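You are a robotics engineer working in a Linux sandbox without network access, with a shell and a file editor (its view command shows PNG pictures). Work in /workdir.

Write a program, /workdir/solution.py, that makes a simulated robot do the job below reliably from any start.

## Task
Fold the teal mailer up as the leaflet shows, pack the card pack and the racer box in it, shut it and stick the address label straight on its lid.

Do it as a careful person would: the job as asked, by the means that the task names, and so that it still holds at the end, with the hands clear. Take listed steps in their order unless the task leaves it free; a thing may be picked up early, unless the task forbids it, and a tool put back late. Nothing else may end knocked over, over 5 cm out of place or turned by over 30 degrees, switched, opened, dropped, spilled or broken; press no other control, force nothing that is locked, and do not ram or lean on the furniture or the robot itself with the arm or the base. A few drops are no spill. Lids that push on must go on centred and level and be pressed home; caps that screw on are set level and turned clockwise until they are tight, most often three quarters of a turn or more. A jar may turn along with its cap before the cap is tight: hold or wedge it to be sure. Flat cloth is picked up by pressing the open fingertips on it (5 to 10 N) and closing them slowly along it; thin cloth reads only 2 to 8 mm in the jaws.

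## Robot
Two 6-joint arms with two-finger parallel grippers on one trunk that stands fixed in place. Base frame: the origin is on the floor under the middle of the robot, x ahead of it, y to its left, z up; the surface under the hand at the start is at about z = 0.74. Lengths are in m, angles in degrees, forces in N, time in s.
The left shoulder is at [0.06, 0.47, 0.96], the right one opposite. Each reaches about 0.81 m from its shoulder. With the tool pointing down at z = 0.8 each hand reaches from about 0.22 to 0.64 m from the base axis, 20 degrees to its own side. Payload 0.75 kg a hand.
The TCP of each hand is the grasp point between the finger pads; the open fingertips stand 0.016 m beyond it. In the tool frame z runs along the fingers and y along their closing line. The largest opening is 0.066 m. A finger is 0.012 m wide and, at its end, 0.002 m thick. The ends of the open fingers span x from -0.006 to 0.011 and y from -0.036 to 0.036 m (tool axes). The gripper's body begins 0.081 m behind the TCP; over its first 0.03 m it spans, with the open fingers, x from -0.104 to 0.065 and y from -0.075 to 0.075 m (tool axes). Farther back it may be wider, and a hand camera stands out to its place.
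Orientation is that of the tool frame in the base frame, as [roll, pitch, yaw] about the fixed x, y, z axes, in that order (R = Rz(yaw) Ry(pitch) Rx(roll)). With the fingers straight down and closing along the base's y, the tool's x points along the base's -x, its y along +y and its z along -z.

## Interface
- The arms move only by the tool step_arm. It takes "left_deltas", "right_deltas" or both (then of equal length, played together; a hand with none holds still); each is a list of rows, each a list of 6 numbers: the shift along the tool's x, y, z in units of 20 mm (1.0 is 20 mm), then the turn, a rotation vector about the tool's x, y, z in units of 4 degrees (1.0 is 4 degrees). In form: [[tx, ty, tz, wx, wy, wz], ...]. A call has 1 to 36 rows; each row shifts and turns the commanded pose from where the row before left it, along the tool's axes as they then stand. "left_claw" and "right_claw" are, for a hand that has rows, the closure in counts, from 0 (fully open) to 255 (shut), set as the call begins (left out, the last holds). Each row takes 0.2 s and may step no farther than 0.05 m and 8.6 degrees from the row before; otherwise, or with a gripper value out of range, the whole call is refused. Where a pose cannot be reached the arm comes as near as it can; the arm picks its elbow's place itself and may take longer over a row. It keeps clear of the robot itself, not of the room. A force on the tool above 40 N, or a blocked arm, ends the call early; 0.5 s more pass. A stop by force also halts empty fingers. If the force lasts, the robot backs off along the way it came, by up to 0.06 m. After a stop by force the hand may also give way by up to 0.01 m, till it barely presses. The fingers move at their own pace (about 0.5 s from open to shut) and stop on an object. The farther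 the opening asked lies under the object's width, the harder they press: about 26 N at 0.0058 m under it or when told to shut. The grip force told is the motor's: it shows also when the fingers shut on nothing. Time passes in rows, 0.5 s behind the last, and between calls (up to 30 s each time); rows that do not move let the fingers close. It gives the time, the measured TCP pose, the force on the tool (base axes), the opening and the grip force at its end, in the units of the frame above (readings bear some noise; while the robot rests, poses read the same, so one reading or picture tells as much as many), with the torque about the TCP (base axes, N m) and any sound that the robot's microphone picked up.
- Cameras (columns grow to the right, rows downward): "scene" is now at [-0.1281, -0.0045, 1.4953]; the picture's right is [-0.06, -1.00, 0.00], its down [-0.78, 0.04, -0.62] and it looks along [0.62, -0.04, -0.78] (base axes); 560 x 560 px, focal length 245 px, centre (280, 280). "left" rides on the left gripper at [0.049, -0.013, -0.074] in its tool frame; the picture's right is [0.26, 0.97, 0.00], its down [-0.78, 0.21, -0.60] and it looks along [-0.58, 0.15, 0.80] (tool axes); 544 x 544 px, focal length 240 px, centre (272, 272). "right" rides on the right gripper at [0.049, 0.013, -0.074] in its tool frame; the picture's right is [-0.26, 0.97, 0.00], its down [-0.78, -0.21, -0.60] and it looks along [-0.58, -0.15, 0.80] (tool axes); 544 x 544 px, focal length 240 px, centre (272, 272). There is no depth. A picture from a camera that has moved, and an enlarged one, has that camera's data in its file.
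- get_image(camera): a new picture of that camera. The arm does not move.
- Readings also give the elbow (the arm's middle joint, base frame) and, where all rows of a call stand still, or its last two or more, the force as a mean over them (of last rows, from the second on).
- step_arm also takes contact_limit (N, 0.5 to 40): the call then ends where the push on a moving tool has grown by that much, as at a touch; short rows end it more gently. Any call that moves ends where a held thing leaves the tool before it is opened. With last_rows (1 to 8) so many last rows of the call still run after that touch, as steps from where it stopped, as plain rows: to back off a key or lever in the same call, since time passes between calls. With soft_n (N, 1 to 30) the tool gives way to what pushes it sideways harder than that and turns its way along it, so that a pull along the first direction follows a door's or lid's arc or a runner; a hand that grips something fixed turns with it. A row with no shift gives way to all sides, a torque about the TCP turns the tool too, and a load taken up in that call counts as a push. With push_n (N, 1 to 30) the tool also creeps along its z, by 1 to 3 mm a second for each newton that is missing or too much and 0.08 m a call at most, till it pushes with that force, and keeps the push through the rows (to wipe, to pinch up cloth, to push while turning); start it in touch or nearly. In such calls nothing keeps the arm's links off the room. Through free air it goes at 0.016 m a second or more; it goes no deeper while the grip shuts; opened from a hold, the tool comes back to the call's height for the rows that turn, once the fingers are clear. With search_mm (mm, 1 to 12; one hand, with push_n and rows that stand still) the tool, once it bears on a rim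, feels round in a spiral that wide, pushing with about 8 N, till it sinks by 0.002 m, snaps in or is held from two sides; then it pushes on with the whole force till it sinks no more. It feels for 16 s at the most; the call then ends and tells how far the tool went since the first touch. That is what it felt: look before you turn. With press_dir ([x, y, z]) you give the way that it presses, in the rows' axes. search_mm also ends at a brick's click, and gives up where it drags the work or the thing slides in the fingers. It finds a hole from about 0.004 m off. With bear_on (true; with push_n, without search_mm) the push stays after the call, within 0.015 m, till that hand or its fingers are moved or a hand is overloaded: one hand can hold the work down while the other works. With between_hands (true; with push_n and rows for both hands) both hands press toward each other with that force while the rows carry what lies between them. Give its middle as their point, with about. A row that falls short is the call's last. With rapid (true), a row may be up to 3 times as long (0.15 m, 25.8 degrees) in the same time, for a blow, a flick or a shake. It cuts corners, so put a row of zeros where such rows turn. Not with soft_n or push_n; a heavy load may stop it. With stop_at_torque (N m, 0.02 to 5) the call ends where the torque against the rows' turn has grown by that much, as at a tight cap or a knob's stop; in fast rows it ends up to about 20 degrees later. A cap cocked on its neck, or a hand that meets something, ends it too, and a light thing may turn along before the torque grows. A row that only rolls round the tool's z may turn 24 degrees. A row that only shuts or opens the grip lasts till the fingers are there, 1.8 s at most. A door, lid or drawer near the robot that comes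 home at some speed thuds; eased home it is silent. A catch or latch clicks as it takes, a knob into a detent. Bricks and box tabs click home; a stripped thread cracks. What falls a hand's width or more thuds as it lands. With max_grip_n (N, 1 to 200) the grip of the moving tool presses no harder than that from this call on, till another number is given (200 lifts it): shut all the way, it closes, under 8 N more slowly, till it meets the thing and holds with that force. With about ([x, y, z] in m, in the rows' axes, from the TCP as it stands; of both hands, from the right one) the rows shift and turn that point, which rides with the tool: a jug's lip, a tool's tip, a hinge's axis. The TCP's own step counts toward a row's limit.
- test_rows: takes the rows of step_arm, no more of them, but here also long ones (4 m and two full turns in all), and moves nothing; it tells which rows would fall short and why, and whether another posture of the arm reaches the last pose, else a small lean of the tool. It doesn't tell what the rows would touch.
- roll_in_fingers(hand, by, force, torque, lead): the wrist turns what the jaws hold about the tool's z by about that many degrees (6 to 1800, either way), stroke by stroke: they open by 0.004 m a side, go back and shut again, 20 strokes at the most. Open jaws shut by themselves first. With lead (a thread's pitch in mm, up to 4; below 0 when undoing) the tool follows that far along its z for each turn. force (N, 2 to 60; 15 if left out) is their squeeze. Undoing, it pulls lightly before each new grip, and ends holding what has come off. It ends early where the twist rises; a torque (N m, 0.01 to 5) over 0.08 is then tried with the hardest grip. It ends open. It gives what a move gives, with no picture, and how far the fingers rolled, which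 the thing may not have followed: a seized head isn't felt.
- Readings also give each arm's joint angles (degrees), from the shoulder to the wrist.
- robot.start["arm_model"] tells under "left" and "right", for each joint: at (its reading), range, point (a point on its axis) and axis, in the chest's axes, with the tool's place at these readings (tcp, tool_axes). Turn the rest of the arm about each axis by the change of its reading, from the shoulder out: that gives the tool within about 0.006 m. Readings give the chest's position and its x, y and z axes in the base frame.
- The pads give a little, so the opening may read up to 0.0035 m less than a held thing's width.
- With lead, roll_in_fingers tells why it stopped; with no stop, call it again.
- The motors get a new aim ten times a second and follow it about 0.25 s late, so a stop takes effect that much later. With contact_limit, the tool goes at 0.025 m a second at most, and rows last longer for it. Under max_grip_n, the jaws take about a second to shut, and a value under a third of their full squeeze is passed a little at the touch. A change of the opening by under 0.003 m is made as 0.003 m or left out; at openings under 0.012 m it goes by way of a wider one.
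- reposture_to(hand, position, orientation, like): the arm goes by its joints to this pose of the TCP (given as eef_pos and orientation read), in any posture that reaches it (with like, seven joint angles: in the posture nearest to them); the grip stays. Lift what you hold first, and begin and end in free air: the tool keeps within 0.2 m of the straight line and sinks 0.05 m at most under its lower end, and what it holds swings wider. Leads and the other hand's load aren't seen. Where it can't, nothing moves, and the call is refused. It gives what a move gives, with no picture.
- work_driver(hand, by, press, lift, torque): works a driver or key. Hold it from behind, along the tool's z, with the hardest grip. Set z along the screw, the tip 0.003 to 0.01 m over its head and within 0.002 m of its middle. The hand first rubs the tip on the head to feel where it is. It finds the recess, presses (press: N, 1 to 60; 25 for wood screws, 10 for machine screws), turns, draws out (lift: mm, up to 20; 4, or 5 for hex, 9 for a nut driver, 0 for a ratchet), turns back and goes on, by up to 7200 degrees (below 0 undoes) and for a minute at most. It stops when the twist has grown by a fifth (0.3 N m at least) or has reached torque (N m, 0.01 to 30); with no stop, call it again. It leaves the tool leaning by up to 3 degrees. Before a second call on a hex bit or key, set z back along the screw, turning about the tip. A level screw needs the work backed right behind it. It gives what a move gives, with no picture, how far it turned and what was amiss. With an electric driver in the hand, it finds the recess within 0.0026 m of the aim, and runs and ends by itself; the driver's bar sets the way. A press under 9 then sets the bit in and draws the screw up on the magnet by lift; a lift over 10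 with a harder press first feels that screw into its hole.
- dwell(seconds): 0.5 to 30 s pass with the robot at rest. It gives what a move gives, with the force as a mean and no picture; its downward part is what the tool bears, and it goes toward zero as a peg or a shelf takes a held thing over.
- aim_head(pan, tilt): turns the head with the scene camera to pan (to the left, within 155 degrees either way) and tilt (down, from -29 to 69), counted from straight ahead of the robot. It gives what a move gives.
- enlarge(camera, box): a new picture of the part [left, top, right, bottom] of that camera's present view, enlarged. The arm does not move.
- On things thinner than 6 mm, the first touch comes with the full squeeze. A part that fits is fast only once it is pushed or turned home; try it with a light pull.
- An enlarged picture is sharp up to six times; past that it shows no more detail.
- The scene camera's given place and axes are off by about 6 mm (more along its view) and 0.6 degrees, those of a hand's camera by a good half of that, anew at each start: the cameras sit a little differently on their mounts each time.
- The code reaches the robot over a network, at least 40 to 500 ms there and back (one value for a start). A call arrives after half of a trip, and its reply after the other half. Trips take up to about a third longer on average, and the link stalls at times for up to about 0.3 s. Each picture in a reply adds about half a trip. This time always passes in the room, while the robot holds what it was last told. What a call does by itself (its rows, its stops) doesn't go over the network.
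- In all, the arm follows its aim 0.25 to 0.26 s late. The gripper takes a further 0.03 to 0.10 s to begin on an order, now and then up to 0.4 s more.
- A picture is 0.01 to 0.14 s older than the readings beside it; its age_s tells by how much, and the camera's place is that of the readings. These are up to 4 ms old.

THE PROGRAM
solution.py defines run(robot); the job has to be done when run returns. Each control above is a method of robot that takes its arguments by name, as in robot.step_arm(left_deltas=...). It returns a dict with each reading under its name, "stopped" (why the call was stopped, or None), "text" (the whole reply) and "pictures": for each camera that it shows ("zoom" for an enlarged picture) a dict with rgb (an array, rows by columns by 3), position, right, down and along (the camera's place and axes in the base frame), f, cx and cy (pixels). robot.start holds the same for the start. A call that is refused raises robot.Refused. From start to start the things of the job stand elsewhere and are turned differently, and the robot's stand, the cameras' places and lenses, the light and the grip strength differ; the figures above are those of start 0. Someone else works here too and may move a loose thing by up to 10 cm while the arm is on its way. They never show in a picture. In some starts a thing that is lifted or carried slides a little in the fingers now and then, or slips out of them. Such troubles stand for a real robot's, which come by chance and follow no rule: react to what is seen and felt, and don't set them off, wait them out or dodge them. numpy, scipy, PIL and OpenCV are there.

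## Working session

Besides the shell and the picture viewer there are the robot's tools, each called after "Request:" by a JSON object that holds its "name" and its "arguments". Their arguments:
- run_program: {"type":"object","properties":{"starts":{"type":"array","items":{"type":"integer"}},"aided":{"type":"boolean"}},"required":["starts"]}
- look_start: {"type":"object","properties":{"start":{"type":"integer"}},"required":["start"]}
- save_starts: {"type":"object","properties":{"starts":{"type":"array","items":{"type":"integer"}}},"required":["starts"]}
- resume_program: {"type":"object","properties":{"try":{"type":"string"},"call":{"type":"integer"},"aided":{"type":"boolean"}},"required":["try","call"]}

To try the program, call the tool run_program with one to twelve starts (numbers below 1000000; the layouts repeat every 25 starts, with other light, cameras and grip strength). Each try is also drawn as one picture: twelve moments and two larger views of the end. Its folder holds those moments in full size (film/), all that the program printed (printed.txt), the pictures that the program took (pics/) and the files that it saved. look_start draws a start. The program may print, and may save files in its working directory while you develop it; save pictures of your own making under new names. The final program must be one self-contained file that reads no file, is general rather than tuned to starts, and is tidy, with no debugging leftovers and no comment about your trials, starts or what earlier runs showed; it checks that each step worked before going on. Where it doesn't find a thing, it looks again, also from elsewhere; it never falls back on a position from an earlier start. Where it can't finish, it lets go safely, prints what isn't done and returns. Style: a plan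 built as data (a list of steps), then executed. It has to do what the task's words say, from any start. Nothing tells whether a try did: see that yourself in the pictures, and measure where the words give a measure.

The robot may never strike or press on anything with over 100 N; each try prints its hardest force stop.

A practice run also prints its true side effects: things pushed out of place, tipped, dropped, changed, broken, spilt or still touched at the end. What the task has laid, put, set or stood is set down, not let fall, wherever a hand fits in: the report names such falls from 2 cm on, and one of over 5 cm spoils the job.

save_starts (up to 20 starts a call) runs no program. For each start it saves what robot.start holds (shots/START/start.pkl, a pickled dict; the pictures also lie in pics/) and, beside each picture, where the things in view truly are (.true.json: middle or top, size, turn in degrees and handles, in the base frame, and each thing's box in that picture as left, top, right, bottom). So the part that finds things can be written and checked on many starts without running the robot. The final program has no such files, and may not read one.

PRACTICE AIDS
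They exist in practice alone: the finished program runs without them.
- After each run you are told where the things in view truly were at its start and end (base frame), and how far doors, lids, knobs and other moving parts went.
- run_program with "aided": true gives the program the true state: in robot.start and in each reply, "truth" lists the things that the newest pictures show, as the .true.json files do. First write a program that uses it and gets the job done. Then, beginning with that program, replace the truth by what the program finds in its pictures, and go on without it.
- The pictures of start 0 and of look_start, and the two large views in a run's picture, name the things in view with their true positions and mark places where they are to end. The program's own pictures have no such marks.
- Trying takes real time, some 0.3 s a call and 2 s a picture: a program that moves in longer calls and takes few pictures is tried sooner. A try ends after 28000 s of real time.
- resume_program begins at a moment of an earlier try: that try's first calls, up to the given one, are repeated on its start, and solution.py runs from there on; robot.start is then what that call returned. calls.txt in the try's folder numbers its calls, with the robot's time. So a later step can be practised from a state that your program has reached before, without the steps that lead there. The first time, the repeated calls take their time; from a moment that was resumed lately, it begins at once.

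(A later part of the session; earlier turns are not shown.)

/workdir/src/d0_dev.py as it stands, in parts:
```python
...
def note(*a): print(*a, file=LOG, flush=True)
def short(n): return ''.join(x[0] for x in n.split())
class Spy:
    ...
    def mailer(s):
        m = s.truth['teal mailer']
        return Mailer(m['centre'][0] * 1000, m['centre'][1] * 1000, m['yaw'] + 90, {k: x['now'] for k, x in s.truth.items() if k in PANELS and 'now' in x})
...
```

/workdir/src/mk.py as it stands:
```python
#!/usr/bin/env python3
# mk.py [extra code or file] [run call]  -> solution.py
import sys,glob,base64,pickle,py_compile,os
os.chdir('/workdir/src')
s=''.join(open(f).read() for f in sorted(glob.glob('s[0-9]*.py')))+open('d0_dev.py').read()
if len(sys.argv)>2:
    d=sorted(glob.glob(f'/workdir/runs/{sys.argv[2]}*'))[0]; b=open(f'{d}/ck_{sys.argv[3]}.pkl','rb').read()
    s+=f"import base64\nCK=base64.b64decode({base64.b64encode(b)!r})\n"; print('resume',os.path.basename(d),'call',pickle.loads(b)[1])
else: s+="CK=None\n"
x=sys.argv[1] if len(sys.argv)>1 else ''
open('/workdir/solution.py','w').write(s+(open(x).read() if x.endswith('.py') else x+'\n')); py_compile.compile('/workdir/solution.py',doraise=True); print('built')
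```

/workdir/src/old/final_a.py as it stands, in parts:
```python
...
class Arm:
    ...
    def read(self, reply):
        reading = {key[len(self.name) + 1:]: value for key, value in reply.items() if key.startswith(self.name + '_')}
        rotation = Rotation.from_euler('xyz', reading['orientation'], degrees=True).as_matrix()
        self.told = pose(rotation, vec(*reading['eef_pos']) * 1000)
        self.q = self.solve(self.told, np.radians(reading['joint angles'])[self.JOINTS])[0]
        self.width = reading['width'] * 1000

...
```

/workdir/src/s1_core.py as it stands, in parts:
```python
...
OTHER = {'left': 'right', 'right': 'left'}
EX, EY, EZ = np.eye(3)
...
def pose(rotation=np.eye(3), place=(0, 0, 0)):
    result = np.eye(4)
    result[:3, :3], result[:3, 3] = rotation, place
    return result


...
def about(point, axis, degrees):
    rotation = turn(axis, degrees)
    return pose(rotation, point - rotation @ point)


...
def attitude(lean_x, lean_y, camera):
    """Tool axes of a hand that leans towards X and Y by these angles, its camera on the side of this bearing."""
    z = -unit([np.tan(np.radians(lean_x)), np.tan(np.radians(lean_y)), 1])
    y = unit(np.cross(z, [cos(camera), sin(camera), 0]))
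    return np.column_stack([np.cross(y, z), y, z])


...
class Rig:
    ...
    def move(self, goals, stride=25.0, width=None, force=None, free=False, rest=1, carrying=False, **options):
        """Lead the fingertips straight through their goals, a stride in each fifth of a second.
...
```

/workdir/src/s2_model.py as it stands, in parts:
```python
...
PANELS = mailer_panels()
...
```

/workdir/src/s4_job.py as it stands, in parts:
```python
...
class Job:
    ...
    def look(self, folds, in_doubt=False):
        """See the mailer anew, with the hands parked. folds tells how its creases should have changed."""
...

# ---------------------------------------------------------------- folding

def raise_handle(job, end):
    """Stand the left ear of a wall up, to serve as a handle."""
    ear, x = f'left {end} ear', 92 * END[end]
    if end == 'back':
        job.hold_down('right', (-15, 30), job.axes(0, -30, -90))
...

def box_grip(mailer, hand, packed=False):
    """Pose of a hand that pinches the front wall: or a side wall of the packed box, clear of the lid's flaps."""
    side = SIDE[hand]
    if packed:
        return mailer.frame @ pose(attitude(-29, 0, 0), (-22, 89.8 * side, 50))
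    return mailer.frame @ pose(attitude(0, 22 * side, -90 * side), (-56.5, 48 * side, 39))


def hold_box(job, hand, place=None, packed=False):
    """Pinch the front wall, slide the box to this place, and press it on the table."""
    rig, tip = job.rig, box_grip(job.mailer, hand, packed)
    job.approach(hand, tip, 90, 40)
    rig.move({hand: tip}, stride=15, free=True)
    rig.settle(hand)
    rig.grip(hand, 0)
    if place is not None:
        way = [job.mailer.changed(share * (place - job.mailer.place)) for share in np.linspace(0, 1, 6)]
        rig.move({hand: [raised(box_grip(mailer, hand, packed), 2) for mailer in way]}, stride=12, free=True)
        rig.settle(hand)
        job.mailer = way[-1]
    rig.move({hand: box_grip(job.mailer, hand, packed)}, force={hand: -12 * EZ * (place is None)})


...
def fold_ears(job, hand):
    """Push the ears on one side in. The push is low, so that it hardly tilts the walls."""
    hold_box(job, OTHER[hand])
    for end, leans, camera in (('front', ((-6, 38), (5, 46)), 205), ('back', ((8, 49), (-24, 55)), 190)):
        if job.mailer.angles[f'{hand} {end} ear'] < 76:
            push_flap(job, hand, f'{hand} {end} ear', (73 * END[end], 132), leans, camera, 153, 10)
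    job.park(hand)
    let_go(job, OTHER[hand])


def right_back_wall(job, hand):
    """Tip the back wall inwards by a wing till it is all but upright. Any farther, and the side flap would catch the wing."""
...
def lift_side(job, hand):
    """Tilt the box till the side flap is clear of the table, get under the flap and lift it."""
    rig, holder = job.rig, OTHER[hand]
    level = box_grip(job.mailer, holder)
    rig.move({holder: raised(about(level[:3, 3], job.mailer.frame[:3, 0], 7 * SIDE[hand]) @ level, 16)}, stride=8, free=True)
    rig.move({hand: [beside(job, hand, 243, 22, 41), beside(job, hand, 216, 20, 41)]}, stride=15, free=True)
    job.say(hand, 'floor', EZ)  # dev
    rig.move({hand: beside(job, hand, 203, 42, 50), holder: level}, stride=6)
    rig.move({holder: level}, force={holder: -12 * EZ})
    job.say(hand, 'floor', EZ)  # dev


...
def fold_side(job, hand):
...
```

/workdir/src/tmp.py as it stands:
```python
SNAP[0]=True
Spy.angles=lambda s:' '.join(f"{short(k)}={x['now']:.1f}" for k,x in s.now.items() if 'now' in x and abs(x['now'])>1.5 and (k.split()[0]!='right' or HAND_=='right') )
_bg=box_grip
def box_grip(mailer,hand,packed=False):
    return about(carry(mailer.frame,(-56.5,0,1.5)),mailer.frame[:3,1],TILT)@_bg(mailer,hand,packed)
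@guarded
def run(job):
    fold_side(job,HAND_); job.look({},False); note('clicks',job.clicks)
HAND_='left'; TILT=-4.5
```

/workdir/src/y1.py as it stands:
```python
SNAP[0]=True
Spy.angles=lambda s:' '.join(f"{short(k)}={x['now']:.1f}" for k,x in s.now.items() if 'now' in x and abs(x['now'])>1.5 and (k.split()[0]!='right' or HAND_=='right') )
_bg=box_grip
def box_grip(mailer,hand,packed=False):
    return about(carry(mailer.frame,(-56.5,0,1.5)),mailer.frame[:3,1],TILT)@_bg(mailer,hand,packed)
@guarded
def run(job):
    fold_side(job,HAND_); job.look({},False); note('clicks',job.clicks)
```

```bash
cd /workdir/src; grep -E "say|heard|click|Error" ../runs/102_start106/log.txt | cut -c1-150; (cat y1.py; echo "HAND_='left'; TILT=-1.0
def right_back_wall(job,hand): pass") > tmp.py; python3 mk.py tmp.py 097 369
```

```text
  say 387 fw=88.2 bw=89.7 at [396. -66.  -1.] tip [  2.  219.9  18.4] F [-4.  6.  4.] w 0.0
  say 390 liw=8.6 fw=90.9 lwt=9.4 low=18.2 bw=89.5 lbe=84.0 lfe=83.2 at [394. -69.  -1.] tip [ -0.9 204.8  42.7] F [-6.  4.  4.] w 0.0
  say 392 liw=6.7 lwt=7.5 fw=91.3 low=69.0 lbe=87.3 lfe=88.6 bw=88.1 at [394. -69.  -1.] tip [ -0.1 205.6  -1.5] F [-6.  6.  2.] w 0.0
  say 396 lwt=66.6 liw=20.7 low=90.2 lbe=89.8 lfe=89.8 fw=92.2 bw=87.9 at [394. -69.  -1.] tip [  2.3 204.7  -1.9] F [-4.  7.  5.] w 66.0
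  say 399 lwt=71.4 liw=42.9 low=89.6 lbe=89.5 lfe=89.5 fw=91.3 bw=87.9 at [394. -70.  -2.] tip [  4.9 208.   -1.5] F [-2.  6.  5.] w 56.0
  say 403 liw=63.2 low=87.5 lwt=79.9 lfe=89.4 lbe=89.3 fw=91.2 bw=87.9 at [394. -70.  -2.] tip [  2.6 210.6  -0.2] F [-0.  0.  5.] w 45.0
  say 405 liw=84.6 low=88.6 lfe=89.5 lbe=89.4 lwt=76.2 fw=91.2 bw=87.8 at [394. -70.  -1.] tip [ 2.5 96.2  8.3] F [-4.  8.  4.] w 30.2
  say 407 low=89.3 liw=97.1 lfe=89.5 lbe=89.5 lwt=74.6 fw=91.2 bw=87.8 at [392. -70.  -1.] tip [ 2.  95.9 10. ] F [-4.  8.  4.] w 18.0
  say 409 low=89.9 liw=110.0 lfe=89.6 lbe=89.6 lwt=69.0 fw=91.3 bw=87.8 at [393. -71.  -1.] tip [ 4.3 95.9 13.5] F [-1.  0. -4.] w 10.3
  say 411 low=90.0 liw=110.8 lfe=89.6 lbe=89.6 lwt=69.2 fw=91.3 bw=87.8 at [393. -71.  -1.] tip [ 4.3 95.3 13.5] F [ 1. -4.  0.] w 8.5
  say 413 low=90.0 liw=111.2 lfe=89.6 lbe=89.6 lwt=68.8 fw=91.3 bw=87.8 at [392. -70.  -1.] tip [ 3.5 95.7 15.6] F [-5.  9.  0.] w 8.8
  say 415 low=90.0 liw=111.3 lfe=89.6 lbe=89.6 lwt=68.7 fw=91.3 bw=87.8 at [391. -70.   0.] tip [ 4.5 96.2  7.3] F [-3.  2. 13.] w 9.0
  say 417 low=89.2 liw=102.5 lbe=89.4 lwt=64.8 lfe=89.5 fw=91.3 bw=87.7 at [391. -70.  -1.] tip [  8.2 100.7  18.8] F [ 2. -2. -7.] w 26.0
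clicks {'left': np.int64(0), 'right': 0}
resume 097_start106 call 369
built
```

Request:
{"name": "resume_program", "arguments": {"try": "097_start106", "call": 369, "aided": true}}

```text
start 106: the program ran to its end; ended at 709 s after 55 calls; force stops 0; side effects: none; picture: runs/103_start106/film.png
truly, at the start (base frame, m): teal mailer middle [0.353, -0.168, 0.741], turned -39.0 degrees; card pack middle [0.346, 0.272, 0.758], turned 22.0 degrees; teal mailer inside top [0.356, -0.165, 0.743], turned -39.0 degrees; racer box middle [0.303, 0.395, 0.76], turned 15.0 degrees; address label middle [0.307, -0.506, 0.815], turned -92.0 degrees; teal mailer left lid wing middle [0.382, 0.036, 0.741], turned to 0.0 degrees (shut 90.0, open 0.0); teal mailer left back ear middle [0.319, -0.028, 0.741], turned to 0.0 degrees (shut 90.0, open 0.0); teal mailer left inner wall middle [0.2, -0.045, 0.741], turned to 0.0 degrees (shut 90.0, open 0.0); teal mailer left wall top middle [0.227, -0.067, 0.741], turned to 0.0 degrees (shut 90.0, open 0.0); teal mailer front wall middle [0.298, -0.237, 0.741], turned to 0.0 degrees (shut 90.0, open 0.0); teal mailer left outer wall middle [0.255, -0.089, 0.741], turned to -0.0 degrees (shut 90.0, open 0.0); teal mailer left front ear middle [0.209, -0.164, 0.741], turned to -0.0 degrees (shut 90.0, open 0.0); teal mailer back wall middle [0.409, -0.099, 0.741], turned to -0.0 degrees (shut 90.0, open 0.0); teal mailer lid middle [0.464, -0.031, 0.741], turned to -0.0 degrees (shut 90.0, open 0.0); teal mailer right outer wall middle [0.451, -0.247, 0.741], turned to -0.0 degrees (shut 90.0, open 0.0); teal mailer right front ear middle [0.388, -0.309, 0.741], turned to -0.0 degrees (shut 90.0, open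 0.0)
truly, at the end (base frame, m): teal mailer middle [0.392, -0.069, 0.741], turned -91.0 degrees; card pack middle [0.349, 0.277, 0.758], turned 23.0 degrees; teal mailer inside top [0.396, -0.069, 0.743], turned -91.0 degrees; racer box middle [0.304, 0.398, 0.76], turned 16.0 degrees; address label middle [0.307, -0.506, 0.815], turned -92.0 degrees; teal mailer right lid wing middle [0.451, -0.176, 0.862], turned to 0.0 degrees (shut 90.0, open 0.0); teal mailer right inner wall middle [0.388, -0.266, 0.744], turned to 1.1 degrees (shut 90.0, open 0.0); teal mailer right front ear middle [0.324, -0.181, 0.772], turned to -19.4 degrees (shut 90.0, open 0.0); order board middle [0.325, 0.343, 0.744], turned 20.0 degrees; teal mailer right wall top middle [0.389, -0.231, 0.742], turned to 1.2 degrees (shut 90.0, open 0.0); teal mailer tuck flap middle [0.456, -0.07, 0.945], turned to 0.0 degrees (shut 90.0, open 0.0); teal mailer right back ear middle [0.459, -0.182, 0.772], turned to -27.7 degrees (shut 90.0, open 0.0); teal mailer right outer wall middle [0.389, -0.195, 0.742], turned to 0.5 degrees (shut 90.0, open 0.0); teal mailer lid middle [0.453, -0.07, 0.861], turned to -0.1 degrees (shut 90.0, open 0.0); label feeder middle [0.348, -0.507, 0.777], turned -92.0 degrees; teal mailer left lid wing middle [0.454, 0.036, 0.862], turned to 0.0 degrees (shut 90.0, open 0.0)
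truly, parts that move: teal mailer left lid wing turns from 90 (shut) to 0 (open) degrees: 0 at the start, 0 to 0 on the way, 0 at the end; teal mailer left back ear turns from 90 (shut) to 0 (open) degrees: 0 at the start, 0 to 90 on the way, 89.5 at the end; teal mailer left inner wall turns from 90 (shut) to 0 (open) degrees: 0 at the start, 0 to 110 on the way, 99.2 at the end; teal mailer left wall top turns from 90 (shut) to 0 (open) degrees: 0 at the start, 0 to 91 on the way, 80 at the end; teal mailer front wall turns from 90 (shut) to 0 (open) degrees: 0 at the start, 0 to 91.2 on the way, 88.9 at the end; teal mailer left outer wall turns from 90 (shut) to 0 (open) degrees: -0 at the start, -0 to 90.4 on the way, 89.6 at the end; teal mailer left front ear turns from 90 (shut) to 0 (open) degrees: -0 at the start, -0 to 90 on the way, 89.5 at the end; teal mailer back wall turns from 90 (shut) to 0 (open) degrees: -0 at the start, -0 to 88 on the way, 88 at the end
```

```bash
cd /workdir/src; grep -E "say|heard|click|Error" ../runs/103_start106/log.txt | cut -c1-150
```

```text
  say 380 fw=86.5 bw=81.8 lbe=84.0 lfe=82.8 at [394. -67.  -1.] tip [  1.2 222.2  20.3] F [-4.  6.  4.] w 0.0
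  say 383 liw=7.9 fw=89.2 lwt=8.7 low=18.6 lbe=84.0 lfe=82.8 bw=81.7 at [392. -69.  -1.] tip [  0.8 205.9  41.5] F [-5.  4.  4.] w 0.0
  say 385 liw=6.9 lwt=7.8 fw=89.1 low=68.0 lbe=84.7 lfe=87.6 bw=81.7 at [392. -69.  -1.] tip [  0.4 206.7  -2. ] F [-7.  5.  2.] w 0.0
  say 389 lwt=69.0 liw=17.8 low=90.4 lbe=90.0 lfe=90.0 fw=89.2 bw=82.0 at [392. -69.  -1.] tip [  4.4 201.1  -1.8] F [-4.  8.  4.] w 66.0
  say 392 lwt=81.2 liw=33.5 low=90.3 lbe=89.9 lfe=89.8 fw=89.2 bw=83.1 at [392. -69.  -1.] tip [  4.9 205.7  -1.1] F [-4.  8.  5.] w 56.0
  say 394 liw=45.5 lwt=88.6 low=90.2 lbe=89.8 lfe=89.8 fw=89.2 bw=83.8 at [392. -69.  -1.] tip [  4.8 205.3  -0.5] F [-3.  7.  4.] w 42.3
  say 396 liw=70.0 low=90.0 lfe=89.6 lbe=89.6 lwt=91.0 fw=89.2 bw=84.3 at [393. -69.  -2.] tip [ 0.1 95.8 11.5] F [-2.  8.  5.] w 28.5
  say 398 liw=88.8 low=89.1 lfe=89.4 lbe=89.4 lwt=79.9 fw=89.3 bw=84.4 at [393. -70.  -2.] tip [ 0.5 96.1 13.3] F [-1.  4.  4.] w 19.8
  say 402 low=89.9 liw=109.2 lfe=89.5 lwt=69.5 lbe=89.5 fw=89.2 bw=84.4 at [392. -69.  -1.] tip [ 0.4 96.4 13.6] F [-1.  1. -3.] w 11.8
  say 404 low=90.0 liw=110.0 lfe=89.5 lwt=70.1 lbe=89.5 fw=89.2 bw=84.4 at [393. -69.  -1.] tip [ 0.8 95.1 14.6] F [ 1. -3. -0.] w 8.5
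  say 406 low=90.0 liw=109.3 lfe=89.6 lwt=70.7 lbe=89.6 fw=91.2 bw=84.4 at [392. -69.  -1.] tip [ 0.  95.9 17.4] F [-4.  9.  1.] w 9.0
NOTE 407 heard : click, click
  say 408 low=89.7 liw=99.8 lfe=89.5 lbe=89.5 lwt=80.5 fw=88.8 bw=87.2 at [391. -68.  -1.] tip [-0.7 95.6  7.1] F [-1.  0. 13.] w 9.0
  say 410 liw=99.2 low=89.6 lbe=89.5 lwt=80.0 lfe=89.5 fw=88.9 bw=87.8 at [392. -69.  -1.] tip [  4.2 101.4  19.5] F [ 1. -1. -7.] w 26.0
clicks {'left': np.int64(2), 'right': 0}
```

```bash
cd /workdir/src; cmp <(python3 - <<'EOF'
print(open('old/final_a.py').read(),end='')
EOF
) old/final_a.py; cat final.py; (cat y1.py; echo "HAND_='left'; TILT=-4.5") > tmp.py; python3 mk.py tmp.py 097 369
```

```text
#!/usr/bin/env python3
# final.py -> clean /workdir/solution.py
import glob,os,py_compile
os.chdir('/workdir/src')
s=''.join(open(f).read() for f in sorted(glob.glob('s[0-9]*.py')))
s=''.join(l for l in s.splitlines(True) if not l.rstrip().endswith('# dev'))
assert 'note(' not in s and '.say(' not in s and '.snap(' not in s
open('/workdir/solution.py','w').write(s); py_compile.compile('/workdir/solution.py',doraise=True); print(len(s.splitlines()),'lines')
resume 097_start106 call 369
built
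```

Request:
{"name": "resume_program", "arguments": {"try": "097_start106", "call": 369, "aided": true}}

```text
start 106: the program ran to its end; ended at 713 s after 53 calls; force stops 0; side effects: none; picture: runs/104_start106/film.png
truly, at the start (base frame, m): teal mailer middle [0.353, -0.168, 0.741], turned -39.0 degrees; card pack middle [0.346, 0.272, 0.758], turned 22.0 degrees; teal mailer inside top [0.356, -0.165, 0.743], turned -39.0 degrees; racer box middle [0.303, 0.395, 0.76], turned 15.0 degrees; address label middle [0.307, -0.506, 0.815], turned -92.0 degrees; teal mailer left lid wing middle [0.382, 0.036, 0.741], turned to 0.0 degrees (shut 90.0, open 0.0); teal mailer left back ear middle [0.319, -0.028, 0.741], turned to 0.0 degrees (shut 90.0, open 0.0); teal mailer left inner wall middle [0.2, -0.045, 0.741], turned to 0.0 degrees (shut 90.0, open 0.0); teal mailer left wall top middle [0.227, -0.067, 0.741], turned to 0.0 degrees (shut 90.0, open 0.0); teal mailer front wall middle [0.298, -0.237, 0.741], turned to 0.0 degrees (shut 90.0, open 0.0); teal mailer left outer wall middle [0.255, -0.089, 0.741], turned to -0.0 degrees (shut 90.0, open 0.0); teal mailer left front ear middle [0.209, -0.164, 0.741], turned to -0.0 degrees (shut 90.0, open 0.0); teal mailer back wall middle [0.409, -0.099, 0.741], turned to -0.0 degrees (shut 90.0, open 0.0); teal mailer lid middle [0.464, -0.031, 0.741], turned to -0.0 degrees (shut 90.0, open 0.0); teal mailer right outer wall middle [0.451, -0.247, 0.741], turned to -0.0 degrees (shut 90.0, open 0.0); teal mailer right front ear middle [0.388, -0.309, 0.741], turned to -0.0 degrees (shut 90.0, open 0.0)
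truly, at the end (base frame, m): teal mailer middle [0.39, -0.069, 0.741], turned -91.0 degrees; card pack middle [0.349, 0.277, 0.758], turned 23.0 degrees; teal mailer inside top [0.394, -0.069, 0.743], turned -91.0 degrees; racer box middle [0.304, 0.398, 0.76], turned 16.0 degrees; address label middle [0.307, -0.506, 0.815], turned -92.0 degrees; teal mailer right lid wing middle [0.449, -0.176, 0.862], turned to 0.0 degrees (shut 90.0, open 0.0); teal mailer right inner wall middle [0.388, -0.266, 0.744], turned to 1.1 degrees (shut 90.0, open 0.0); teal mailer right front ear middle [0.323, -0.182, 0.772], turned to -19.4 degrees (shut 90.0, open 0.0); order board middle [0.325, 0.343, 0.744], turned 20.0 degrees; teal mailer tuck flap middle [0.454, -0.07, 0.945], turned to 0.0 degrees (shut 90.0, open 0.0); teal mailer right wall top middle [0.388, -0.231, 0.742], turned to 1.2 degrees (shut 90.0, open 0.0); teal mailer right back ear middle [0.458, -0.182, 0.772], turned to -28.7 degrees (shut 90.0, open 0.0); teal mailer right outer wall middle [0.389, -0.195, 0.742], turned to 0.4 degrees (shut 90.0, open 0.0); teal mailer lid middle [0.451, -0.07, 0.861], turned to -0.1 degrees (shut 90.0, open 0.0); label feeder middle [0.348, -0.507, 0.777], turned -92.0 degrees; teal mailer left lid wing middle [0.452, 0.036, 0.862], turned to 0.2 degrees (shut 90.0, open 0.0)
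truly, parts that move: teal mailer left lid wing turns from 90 (shut) to 0 (open) degrees: 0 at the start, 0 to 0.2 on the way, 0.2 at the end; teal mailer left back ear turns from 90 (shut) to 0 (open) degrees: 0 at the start, 0 to 89.9 on the way, 89.5 at the end; teal mailer left inner wall turns from 90 (shut) to 0 (open) degrees: 0 at the start, 0 to 106.8 on the way, 98.7 at the end; teal mailer left wall top turns from 90 (shut) to 0 (open) degrees: 0 at the start, 0 to 96 on the way, 80.6 at the end; teal mailer front wall turns from 90 (shut) to 0 (open) degrees: 0 at the start, 0 to 89.7 on the way, 87.5 at the end; teal mailer left outer wall turns from 90 (shut) to 0 (open) degrees: -0 at the start, -0 to 90.3 on the way, 89.6 at the end; teal mailer left front ear turns from 90 (shut) to 0 (open) degrees: -0 at the start, -0 to 89.9 on the way, 89.5 at the end; teal mailer back wall turns from 90 (shut) to 0 (open) degrees: -0 at the start, -0 to 90.2 on the way, 88.1 at the end
```

```bash
cd /workdir/src; cp old/final_a.py ../solution.py; d=$(ls -d ../runs/1[0-9][0-9]_* | tail -1); echo $d; grep -E "say|heard|click|Error" $d/log.txt | cut -c1-150
```

```text
../runs/104_start106
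  say 384 fw=82.2 bw=90.0 lbe=84.0 at [394. -68.  -1.] tip [  2.5 221.4  18.2] F [-2.  5.  4.] w 0.0
  say 387 liw=7.8 fw=85.1 lwt=8.6 low=19.2 lbe=84.0 lfe=82.8 bw=90.0 at [391. -68.  -1.] tip [  1.2 204.3  42.3] F [-3.  1.  3.] w 0.0
  say 389 liw=6.8 lwt=7.6 fw=84.6 low=68.3 lbe=87.4 lfe=85.9 bw=88.5 at [391. -69.  -1.] tip [  0.6 206.7  -2.5] F [-7.  6.  4.] w 0.0
  say 393 lwt=72.9 liw=12.6 low=89.6 lbe=89.5 lfe=89.5 fw=84.3 bw=88.2 at [391. -69.  -1.] tip [  2.9 203.8  -2.1] F [-3.  6.  5.] w 66.0
  say 396 lwt=92.6 liw=19.5 low=90.3 lbe=89.9 lfe=89.9 fw=84.4 bw=88.2 at [391. -69.  -1.] tip [  3.7 205.8  -1.3] F [-4.  8.  5.] w 56.3
  say 398 lwt=94.4 liw=37.5 low=90.3 lbe=89.8 lfe=89.8 fw=84.8 bw=88.2 at [392. -69.  -2.] tip [  3.  204.5  -1.2] F [-1.  4.  4.] w 42.5
  say 400 liw=64.0 low=90.0 lfe=89.6 lbe=89.6 lwt=96.0 fw=85.2 bw=88.2 at [392. -70.  -2.] tip [ 0.1 95.7 12.6] F [-3.  8.  6.] w 28.8
  say 402 liw=83.0 low=89.0 lfe=89.4 lwt=83.9 lbe=89.4 fw=85.2 bw=88.2 at [391. -70.  -2.] tip [-0.4 95.6 15. ] F [-4.  8.  5.] w 21.0
  say 404 low=89.5 liw=103.2 lfe=89.5 lwt=71.2 lbe=89.5 fw=85.1 bw=88.2 at [391. -70.  -2.] tip [-0.2 95.8 16.4] F [  6. -11.  -6.] w 13.8
  say 406 low=89.8 liw=106.8 lfe=89.5 lwt=73.4 lbe=89.5 fw=85.2 bw=87.7 at [391. -70.  -2.] tip [ 0.2 94.9 16.4] F [  5. -10.  -4.] w 8.5
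  say 408 low=89.8 liw=105.1 lfe=89.5 lbe=89.5 lwt=75.1 fw=89.6 bw=87.8 at [391. -70.  -1.] tip [-0.7 96.1 20.9] F [-5. 10.  0.] w 9.0
NOTE 409 heard : click, click
  say 410 low=89.7 liw=99.6 lfe=89.5 lbe=89.5 lwt=80.7 fw=85.2 bw=87.7 at [390. -70.  -1.] tip [ 0.5 96.2 10.9] F [-2.  2. 13.] w 9.0
  say 412 liw=98.7 low=89.6 lwt=80.6 lbe=89.5 lfe=89.5 fw=86.7 bw=87.7 at [390. -70.  -1.] tip [  5.8 100.9  23.7] F [-0. -1. -7.] w 26.0
clicks {'left': np.int64(2), 'right': 0}
```

```bash
cd /workdir/src; cat ed.py; PYTHONPATH=. python3 - <<'EOF'
s=open('s4_job.py').read()
def sub(a,b):
    global s
    assert s.count(a)==1,(a,s.count(a)); s=s.replace(a,b)
sub('''def box_grip(mailer, hand, packed=False):
    """Pose of a hand that pinches the front wall: or a side wall of the packed box, clear of the lid's flaps."""
''','''def box_grip(mailer, hand, packed=False, splay=0.0):
    """Pose of a hand that pinches the front wall and leans it out by splay: or a side wall of the packed box, clear of the lid."""
''')
sub('''    return mailer.frame @ pose(attitude(0, 22 * side, -90 * side), (-56.5, 48 * side, 39))
''','''    upright = pose(attitude(0, 22 * side, -90 * side), (-56.5, 48 * side, 39))
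    return mailer.frame @ about(PANELS['front wall'].hinge, EY, -splay) @ upright
''')
sub('''def hold_box(job, hand, place=None, packed=False):
    """Pinch the front wall, slide the box to this place, and press it on the table."""
    rig, tip = job.rig, box_grip(job.mailer, hand, packed)
''','''def hold_box(job, hand, place=None, packed=False, splay=0.0):
    """Pinch a wall, and either slide the box to this place or press it on the table."""
    rig, tip = job.rig, box_grip(job.mailer, hand, packed, splay)
''')
sub('''    rig.move({hand: box_grip(job.mailer, hand, packed)}, force''','''    rig.move({hand: box_grip(job.mailer, hand, packed, splay)}, force''')
sub('''    level = box_grip(job.mailer, holder)
''','''    level = box_grip(job.mailer, holder, splay=SPLAY)
''')
sub('''    hold_box(job, OTHER[hand])
    right_back_wall(job, hand)
''','''    hold_box(job, OTHER[hand], splay=SPLAY)
    right_back_wall(job, hand)
''')
sub('''# ---------------------------------------------------------------- folding

''','''# ---------------------------------------------------------------- folding

SPLAY = 2.7                        # the front wall is held leaning out, or a side wall's top would land on its edge


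''')
open('s4_job.py','w').write(s)
EOF
grep -n "roll the" ../runs/091_start64/log.txt ../runs/080_start13/log.txt
cat > y2.py <<'EOF'
SNAP[0]=True
Spy.angles=lambda s:' '.join(f"{short(k)}={x['now']:.1f}" for k,x in s.now.items() if 'now' in x and abs(x['now'])>1.5 and k.split()[0]!='left' )
@guarded
def run(job):
    fold_side(job,'right'); job.look({},False); note('clicks',job.clicks)
EOF
```

```text
def sub(f,a,b,n=1):
    s=open(f).read(); assert s.count(a)>=1,(f,a); open(f,'w').write(s.replace(a,b) if n==0 else s.replace(a,b,n))
def cut(f,a,b,new):
    s=open(f).read(); i=s.index(a); j=s.index(b,i) if b else len(s); open(f,'w').write(s[:i]+new+s[j:])
../runs/091_start64/log.txt:135:== 394 t672 r731 roll the left side wall over the ears till its tabs click #0.0
../runs/091_start64/log.txt:178:== 516 t864 r1014 roll the right side wall over the ears till its tabs click #0.0
../runs/091_start64/log.txt:199:== 564 t934 r1123 roll the right side wall over the ears till its tabs click #1.0
../runs/080_start13/log.txt:1:== 324 t602 r0 roll the left side wall over the ears till its tabs click #0.0
../runs/080_start13/log.txt:46:== 437 t793 r246 roll the right side wall over the ears till its tabs click #0.0
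../runs/080_start13/log.txt:76:== 508 t903 r398 roll the right side wall over the ears till its tabs click #1.0
../runs/080_start13/log.txt:84:== 529 t940 r439 roll the right side wall over the ears till its tabs click #2.0
../runs/080_start13/log.txt:92:== 550 t978 r484 roll the right side wall over the ears till its tabs click #3.0
```

```bash
cd /workdir/src; python3 mk.py y2.py 091_start64 516
```

```text
resume 091_start64 call 516
built
```

Request:
{"name": "resume_program", "arguments": {"try": "091_start64", "call": 516, "aided": true}}

```text
start 64: the program ran to its end; ended at 940 s after 55 calls; force stops 1, the hardest at 40 N; side effects: none; picture: runs/105_start64/film.png
truly, at the start (base frame, m): teal mailer middle [0.282, -0.024, 0.741], turned -53.0 degrees; card pack middle [0.373, 0.311, 0.758], turned -100.0 degrees; teal mailer inside top [0.285, -0.022, 0.743], turned -53.0 degrees; racer box middle [0.499, 0.281, 0.76], turned -107.0 degrees; address label middle [0.251, -0.418, 0.815], turned -88.0 degrees; teal mailer right outer wall middle [0.357, -0.126, 0.741], turned to -0.0 degrees (shut 90.0, open 0.0); teal mailer right front ear middle [0.28, -0.169, 0.741], turned to -0.0 degrees (shut 90.0, open 0.0); teal mailer right wall top middle [0.378, -0.154, 0.741], turned to 0.0 degrees (shut 90.0, open 0.0); teal mailer right inner wall middle [0.399, -0.183, 0.741], turned to 0.0 degrees (shut 90.0, open 0.0); teal mailer right back ear middle [0.421, -0.065, 0.741], turned to 0.0 degrees (shut 90.0, open 0.0); teal mailer front wall middle [0.211, -0.077, 0.741], turned to 0.0 degrees (shut 90.0, open 0.0); teal mailer back wall middle [0.354, 0.029, 0.741], turned to -0.0 degrees (shut 90.0, open 0.0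); teal mailer right lid wing middle [0.487, -0.004, 0.741], turned to 0.0 degrees (shut 90.0, open 0.0); teal mailer left lid wing middle [0.361, 0.166, 0.741], turned to 0.0 degrees (shut 90.0, open 0.0); teal mailer left back ear middle [0.284, 0.12, 0.741], turned to 0.0 degrees (shut 90.0, open 0.0); teal mailer lid middle [0.424, 0.081, 0.741], turned to -0.0 degrees (shut 90.0, open 0.0)
truly, at the end (base frame, m): teal mailer middle [0.381, 0.041, 0.741], turned -90.0 degrees; card pack middle [0.373, 0.311, 0.758], turned -100.0 degrees; teal mailer inside top [0.385, 0.041, 0.743], turned -90.0 degrees; racer box middle [0.499, 0.281, 0.76], turned -107.0 degrees; address label middle [0.251, -0.418, 0.815], turned -88.0 degrees; teal mailer left lid wing middle [0.438, 0.147, 0.862], turned to 0.2 degrees (shut 90.0, open 0.0); teal mailer left wall top middle [0.381, 0.131, 0.806], turned to 93.4 degrees (shut 90.0, open 0.0); order board middle [0.441, 0.295, 0.744], turned -103.0 degrees; label feeder middle [0.292, -0.417, 0.777], turned -88.0 degrees; teal mailer left outer wall middle [0.381, 0.134, 0.774], turned to 89.6 degrees (shut 90.0, open 0.0); teal mailer left front ear middle [0.349, 0.131, 0.773], turned to 89.5 degrees (shut 90.0, open 0.0); teal mailer left inner wall middle [0.381, 0.127, 0.774], turned to 86.0 degrees (shut 90.0, open 0.0); teal mailer left back ear middle [0.412, 0.131, 0.773], turned to 89.5 degrees (shut 90.0, open 0.0); teal mailer tuck flap middle [0.44, 0.041, 0.945], turned to -1.0 degrees (shut 90.0, open 0.0); teal mailer right lid wing middle [0.438, -0.065, 0.862], turned to 1.3 degrees (shut 90.0, open 0.0); teal mailer lid middle [0.438, 0.041, 0.861], turned to 0.1 degrees (shut 90.0, open 0.0)
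truly, parts that move: teal mailer right outer wall turns from 90 (shut) to 0 (open) degrees: -0 at the start, -0 to 90.4 on the way, 89.6 at the end; teal mailer right front ear turns from 90 (shut) to 0 (open) degrees: -0 at the start, -39.9 to 151.3 on the way, 89.5 at the end; teal mailer right wall top turns from 90 (shut) to 0 (open) degrees: 0 at the start, 0 to 99.6 on the way, 82 at the end; teal mailer right inner wall turns from 90 (shut) to 0 (open) degrees: 0 at the start, 0 to 107.1 on the way, 97.3 at the end; teal mailer right back ear turns from 90 (shut) to 0 (open) degrees: 0 at the start, -51.9 to 147.8 on the way, 89.5 at the end; teal mailer front wall turns from 90 (shut) to 0 (open) degrees: 0 at the start, -0.5 to 151.3 on the way, 89 at the end; teal mailer back wall turns from 90 (shut) to 0 (open) degrees: -0 at the start, -0 to 154.2 on the way, 89.3 at the end; teal mailer right lid wing turns from 90 (shut) to 0 (open) degrees: 0 at the start, 0 to 4.8 on the way, 1.3 at the end
```

```bash
cd /workdir/src; cp old/final_a.py ../solution.py; d=$(ls -d ../runs/1[0-9][0-9]_* | tail -1); echo $d; grep -E "say|heard|click|Error" $d/log.txt | cut -c1-150
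```

```text
../runs/105_start64
  say 527 fw=89.9 bw=88.5 at [380.  38.   0.] tip [   3.6 -217.4   17.4] F [-4. -5.  6.] w 0.0
  say 530 riw=7.4 fw=89.9 rwt=8.2 row=18.0 rbe=81.9 bw=88.5 at [382.  40.   1.] tip [  -1.7 -203.3   39.9] F [-7. -2.  4.] w 0.0
  say 532 riw=6.5 rwt=7.4 fw=88.9 row=68.0 rbe=87.4 at [382.  40.   1.] tip [   0.7 -203.2    1. ] F [-6. -6.  3.] w 0.0
  say 536 rwt=77.8 riw=11.6 row=90.4 rbe=90.0 rfe=90.0 fw=88.8 at [382.  40.   1.] tip [   7.1 -205.2   -3. ] F [ -4. -10.   3.] w 65.9
  say 539 rwt=99.6 riw=14.6 row=90.4 rbe=90.0 rfe=90.0 fw=88.7 at [382.  40.   1.] tip [   6.2 -210.2   -3.2] F [-4. -9.  4.] w 55.9
  say 543 riw=40.9 row=90.1 rwt=99.3 rfe=89.6 rbe=89.6 fw=88.5 at [383.  42.   1.] tip [   4.9 -210.    -3.5] F [0. 0. 4.] w 45.5
  say 545 riw=61.1 row=89.9 rfe=89.5 rbe=89.5 rwt=98.9 fw=88.1 at [382.  42.   1.] tip [  2.5 -93.3  11. ] F [-4. -9.  8.] w 29.2
  say 547 riw=66.7 row=89.1 rfe=89.4 rbe=89.4 rwt=95.5 fw=87.6 at [381.  41.   0.] tip [  2.4 -92.5  12.6] F [-4. -8.  8.] w 25.9
  say 549 row=89.2 riw=94.3 rfe=89.4 rbe=89.4 rwt=76.4 fw=87.5 at [381.  42.   0.] tip [  2.1 -93.1  14.4] F [ 3.  7. -3.] w 18.1
  say 551 row=89.9 riw=107.1 rfe=89.5 rbe=89.5 rwt=73.1 fw=87.5 at [381.  42.   0.] tip [  2.8 -92.5  14.4] F [ 1.  5. -0.] w 8.5
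  say 553 row=89.8 riw=104.3 rfe=89.5 rbe=89.5 rwt=75.9 fw=88.5 at [380.  42.   0.] tip [  2.5 -93.2  16.3] F [ -5. -10.   1.] w 8.9
NOTE 554 heard : click, click
  say 555 row=90.0 riw=98.4 rfe=89.6 rbe=89.6 rwt=81.9 fw=87.5 at [380.  42.   0.] tip [  2.2 -93.3   6.9] F [-3. -4. 14.] w 8.9
  say 557 riw=97.3 row=89.6 rbe=89.5 rfe=89.5 rwt=82.0 fw=88.5 at [381.  43.   0.] tip [  7.7 -99.3  17. ] F [-1. -0. -7.] w 25.9
clicks {'left': np.int64(2), 'right': np.int64(2)}
```

```bash
cd /workdir/src; grep -n "STOP" ../runs/105_start64/log.txt ../runs/091_start64/log.txt | cut -c1-190; python3 mk.py "MOST[0]=7"
```

```text
../runs/105_start64/log.txt:11:STOP 540 stopped in row 4 (right hand): the held thing left the tool; the commanded pose is now the measured one
../runs/091_start64/log.txt:93:STOP 263 stopped in row 6 (right hand): the force on the tool passed its limit at 40 N (the readings are from after the
../runs/091_start64/log.txt:147:STOP 425 stopped in row 4 (left hand): the held thing left the tool; the commanded pose is now the measured one
../runs/091_start64/log.txt:207:STOP 584 stopped in row 4 (right hand): the held thing left the tool; the commanded pose is now the measured one
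built
```

Request:
{"name": "run_program", "arguments": {"starts": [87,88,89,90,91,92,93,94,95,96,97,98], "aided": true}}

```text
start 87: the program ran to its end; ended at 1499 s after 835 calls; force stops 0; side effects: none; picture: runs/106_start87/film.png
truly, at the start (base frame, m): teal mailer middle [0.328, -0.115, 0.741], turned -82.0 degrees; card pack middle [0.395, 0.355, 0.758], turned 162.0 degrees; teal mailer inside top [0.332, -0.114, 0.743], turned -82.0 degrees; racer box middle [0.349, 0.233, 0.76], turned 155.0 degrees; address label middle [0.23, -0.413, 0.815], turned -113.0 degrees; label feeder middle [0.269, -0.429, 0.777], turned -113.0 degrees; teal mailer left inner wall middle [0.3, 0.08, 0.741], turned to 0.0 degrees (shut 90.0, open 0.0); teal mailer left wall top middle [0.305, 0.045, 0.741], turned to 0.0 degrees (shut 90.0, open 0.0); teal mailer left outer wall middle [0.31, 0.01, 0.741], turned to -0.0 degrees (shut 90.0, open 0.0); teal mailer left back ear middle [0.398, 0.012, 0.741], turned to 0.0 degrees (shut 90.0, open 0.0); teal mailer right inner wall middle [0.356, -0.31, 0.741], turned to 0.0 degrees (shut 90.0, open 0.0); order board middle [0.37, 0.289, 0.744], turned 159.0 degrees; teal mailer left front ear middle [0.225, -0.014, 0.741], turned to -0.0 degrees (shut 90.0, open 0.0); teal mailer left lid wing middle [0.487, 0.015, 0.741], turned to 0.0 degrees (shut 90.0, open 0.0); teal mailer right wall top middle [0.351, -0.275, 0.741], turned to 0.0 degrees (shut 90.0, open 0.0); teal mailer right outer wall middle [0.346, -0.24, 0.741], turned to -0.0 degrees (shut 90.0, open 0.0)
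truly, at the end (base frame, m): address label middle [0.4, -0.003, 0.806], turned 89.0 degrees; order board middle [0.374, 0.299, 0.744], turned 162.0 degrees; teal mailer left wall top middle [0.396, 0.104, 0.807], turned to 84.2 degrees (shut 90.0, open 0.0); label feeder middle [0.268, -0.429, 0.777], turned -113.0 degrees; teal mailer left outer wall middle [0.396, 0.108, 0.774], turned to 89.6 degrees (shut 90.0, open 0.0); teal mailer left lid wing middle [0.397, 0.097, 0.78], turned to 89.2 degrees (shut 90.0, open 0.0); teal mailer left inner wall middle [0.396, 0.101, 0.775], turned to 95.1 degrees (shut 90.0, open 0.0); teal mailer right wall top middle [0.395, -0.076, 0.807], turned to 89.7 degrees (shut 90.0, open 0.0); teal mailer right outer wall middle [0.395, -0.079, 0.774], turned to 89.6 degrees (shut 90.0, open 0.0); teal mailer right lid wing middle [0.397, -0.068, 0.78], turned to 89.2 degrees (shut 90.0, open 0.0); teal mailer right inner wall middle [0.395, -0.072, 0.775], turned to 89.6 degrees (shut 90.0, open 0.0); teal mailer lid middle [0.396, 0.014, 0.804], turned to 91.5 degrees (shut 90.0, open 0.0); teal mailer front wall middle [0.339, 0.014, 0.774], turned to 89.4 degrees (shut 90.0, open 0.0); teal mailer tuck flap middle [0.342, 0.014, 0.773], turned to 88.1 degrees (shut 90.0, open 0.0); teal mailer back wall middle [0.451, 0.014, 0.774], turned to 90.9 degrees (shut 90.0, open 0.0); yellow towel middle [0.654, 0.425, 0.763], its own corners [[0.556, 0.378, 0.743], [0.681, 0.407, 0.743], [0.724, 0.511, 0.743], [0.516, 0.435, 0.743]], 26% lying open
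truly, parts that move: teal mailer left inner wall turns from 90 (shut) to 0 (open) degrees: 0 at the start, 0 to 108 on the way, 95.1 at the end; teal mailer left wall top turns from 90 (shut) to 0 (open) degrees: 0 at the start, 0 to 99.6 on the way, 84.2 at the end; teal mailer left outer wall turns from 90 (shut) to 0 (open) degrees: -0 at the start, -0.1 to 90.4 on the way, 89.6 at the end; teal mailer left back ear turns from 90 (shut) to 0 (open) degrees: 0 at the start, -47.5 to 151.7 on the way, 89.5 at the end; teal mailer right inner wall turns from 90 (shut) to 0 (open) degrees: 0 at the start, 0 to 105.7 on the way, 89.6 at the end; teal mailer left front ear turns from 90 (shut) to 0 (open) degrees: -0 at the start, -41.7 to 147.9 on the way, 89.5 at the end; teal mailer left lid wing turns from 90 (shut) to 0 (open) degrees: 0 at the start, -0.2 to 157.3 on the way, 89.2 at the end; teal mailer right wall top turns from 90 (shut) to 0 (open) degrees: 0 at the start, 0 to 99.7 on the way, 89.7 at the end

start 88: the program ran to its end; ended at 1447 s after 790 calls; force stops 0; side effects: none; picture: runs/106_start88/film.png
truly, at the start (base frame, m): teal mailer middle [0.348, 0.0, 0.741], turned -90.0 degrees; card pack middle [0.345, 0.323, 0.758], turned -6.0 degrees; teal mailer inside top [0.352, 0.0, 0.743], turned -90.0 degrees; racer box middle [0.365, 0.452, 0.76], turned -13.0 degrees; address label middle [0.278, -0.348, 0.815], turned -99.0 degrees; teal mailer right front ear middle [0.26, -0.115, 0.741], turned to -0.0 degrees (shut 90.0, open 0.0); teal mailer front wall middle [0.259, 0.0, 0.741], turned to 0.0 degrees (shut 90.0, open 0.0); teal mailer right outer wall middle [0.347, -0.126, 0.741], turned to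 -0.0 degrees (shut 90.0, open 0.0); teal mailer left inner wall middle [0.348, 0.197, 0.741], turned to 0.0 degrees (shut 90.0, open 0.0); teal mailer right wall top middle [0.347, -0.162, 0.741], turned to 0.0 degrees (shut 90.0, open 0.0); teal mailer left wall top middle [0.348, 0.162, 0.741], turned to 0.0 degrees (shut 90.0, open 0.0); teal mailer right inner wall middle [0.347, -0.197, 0.741], turned to 0.0 degrees (shut 90.0, open 0.0); teal mailer left outer wall middle [0.348, 0.126, 0.741], turned to -0.0 degrees (shut 90.0, open 0.0); order board middle [0.355, 0.392, 0.744], turned -9.0 degrees; teal mailer right back ear middle [0.435, -0.115, 0.741], turned to 0.0 degrees (shut 90.0, open 0.0); teal mailer left back ear middle [0.436, 0.115, 0.741], turned to 0.0 degrees (shut 90.0, open 0.0)
truly, at the end (base frame, m): address label middle [0.4, -0.006, 0.806], turned -90.0 degrees; label feeder middle [0.319, -0.355, 0.777], turned -99.0 degrees; order board middle [0.355, 0.392, 0.744], turned -9.0 degrees; teal mailer left wall top middle [0.4, 0.1, 0.806], turned to 91.6 degrees (shut 90.0, open 0.0); teal mailer left outer wall middle [0.4, 0.103, 0.774], turned to 89.6 degrees (shut 90.0, open 0.0); teal mailer right wall top middle [0.395, -0.081, 0.806], turned to 93.0 degrees (shut 90.0, open 0.0); teal mailer left lid wing middle [0.401, 0.092, 0.78], turned to 89.2 degrees (shut 90.0, open 0.0); teal mailer left inner wall middle [0.4, 0.096, 0.774], turned to 87.8 degrees (shut 90.0, open 0.0); teal mailer right outer wall middle [0.395, -0.084, 0.774], turned to 89.6 degrees (shut 90.0, open 0.0); teal mailer right lid wing middle [0.396, -0.073, 0.78], turned to 89.2 degrees (shut 90.0, open 0.0); teal mailer right inner wall middle [0.395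, -0.077, 0.774], turned to 86.4 degrees (shut 90.0, open 0.0); teal mailer lid middle [0.398, 0.009, 0.804], turned to 91.5 degrees (shut 90.0, open 0.0); teal mailer front wall middle [0.341, 0.011, 0.774], turned to 89.4 degrees (shut 90.0, open 0.0); teal mailer tuck flap middle [0.344, 0.011, 0.773], turned to 88.1 degrees (shut 90.0, open 0.0); teal mailer back wall middle [0.453, 0.008, 0.774], turned to 90.9 degrees (shut 90.0, open 0.0)
truly, parts that move: teal mailer right front ear turns from 90 (shut) to 0 (open) degrees: -0 at the start, -42.2 to 146.2 on the way, 89.5 at the end; teal mailer front wall turns from 90 (shut) to 0 (open) degrees: 0 at the start, -1.7 to 151.8 on the way, 89.4 at the end; teal mailer right outer wall turns from 90 (shut) to 0 (open) degrees: -0 at the start, -0 to 90.4 on the way, 89.6 at the end; teal mailer left inner wall turns from 90 (shut) to 0 (open) degrees: 0 at the start, 0 to 109.6 on the way, 87.8 at the end; teal mailer right wall top turns from 90 (shut) to 0 (open) degrees: 0 at the start, 0 to 99.6 on the way, 93 at the end; teal mailer left wall top turns from 90 (shut) to 0 (open) degrees: 0 at the start, 0 to 99.3 on the way, 91.6 at the end; teal mailer right inner wall turns from 90 (shut) to 0 (open) degrees: 0 at the start, 0 to 106.3 on the way, 86.4 at the end; teal mailer left outer wall turns from 90 (shut) to 0 (open) degrees: -0 at the start, -0.1 to 90.4 on the way, 89.6 at the end

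start 89: the program ran to its end; ended at 1571 s after 880 calls; force stops 0; side effects: none; picture: runs/106_start89/film.png
truly, at the start (base frame, m): teal mailer middle [0.282, -0.024, 0.741], turned -53.0 degrees; card pack middle [0.373, 0.311, 0.758], turned -100.0 degrees; teal mailer inside top [0.285, -0.022, 0.743], turned -53.0 degrees; racer box middle [0.499, 0.281, 0.76], turned -107.0 degrees; address label middle [0.251, -0.418, 0.815], turned -88.0 degrees; teal mailer right outer wall middle [0.357, -0.126, 0.741], turned to -0.0 degrees (shut 90.0, open 0.0); teal mailer right front ear middle [0.28, -0.169, 0.741], turned to -0.0 degrees (shut 90.0, open 0.0); teal mailer right wall top middle [0.378, -0.154, 0.741], turned to 0.0 degrees (shut 90.0, open 0.0); teal mailer right inner wall middle [0.399, -0.183, 0.741], turned to 0.0 degrees (shut 90.0, open 0.0); teal mailer right back ear middle [0.421, -0.065, 0.741], turned to 0.0 degrees (shut 90.0, open 0.0); teal mailer front wall middle [0.211, -0.077, 0.741], turned to 0.0 degrees (shut 90.0, open 0.0); teal mailer back wall middle [0.354, 0.029, 0.741], turned to -0.0 degrees (shut 90.0, open 0.0); teal mailer left back ear middle [0.284, 0.12, 0.741], turned to 0.0 degrees (shut 90.0, open 0.0); teal mailer left outer wall middle [0.207, 0.077, 0.741], turned to -0.0 degrees (shut 90.0, open 0.0); teal mailer left wall top middle [0.186, 0.106, 0.741], turned to -0.0 degrees (shut 90.0, open 0.0); teal mailer right lid wing middle [0.487, -0.004, 0.741], turned to 0.0 degrees (shut 90.0, open 0.0)
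truly, at the end (base frame, m): address label middle [0.393, -0.004, 0.806], turned -90.0 degrees; order board middle [0.441, 0.295, 0.744], turned -103.0 degrees; label feeder middle [0.292, -0.417, 0.777], turned -88.0 degrees; teal mailer left wall top middle [0.392, 0.102, 0.806], turned to 93.2 degrees (shut 90.0, open 0.0); teal mailer left outer wall middle [0.392, 0.105, 0.774], turned to 89.6 degrees (shut 90.0, open 0.0); teal mailer left lid wing middle [0.393, 0.094, 0.78], turned to 89.1 degrees (shut 90.0, open 0.0); teal mailer right wall top middle [0.392, -0.079, 0.806], turned to 91.0 degrees (shut 90.0, open 0.0); teal mailer left inner wall middle [0.392, 0.098, 0.774], turned to 86.1 degrees (shut 90.0, open 0.0); teal mailer right outer wall middle [0.392, -0.082, 0.774], turned to 89.6 degrees (shut 90.0, open 0.0); teal mailer right lid wing middle [0.393, -0.071, 0.78], turned to 89.4 degrees (shut 90.0, open 0.0); teal mailer right inner wall middle [0.392, -0.075, 0.774], turned to 88.4 degrees (shut 90.0, open 0.0); teal mailer lid middle [0.392, 0.012, 0.804], turned to 91.5 degrees (shut 90.0, open 0.0); teal mailer front wall middle [0.335, 0.012, 0.774], turned to 89.4 degrees (shut 90.0, open 0.0); teal mailer tuck flap middle [0.338, 0.012, 0.773], turned to 88.1 degrees (shut 90.0, open 0.0); teal mailer back wall middle [0.448, 0.012, 0.774], turned to 90.9 degrees (shut 90.0, open 0.0); yellow towel middle [0.654, 0.475, 0.763], its own corners [[0.556, 0.428, 0.743], [0.681, 0.457, 0.743], [0.724, 0.561, 0.743], [0.516, 0.485, 0.743]], 26% lying open
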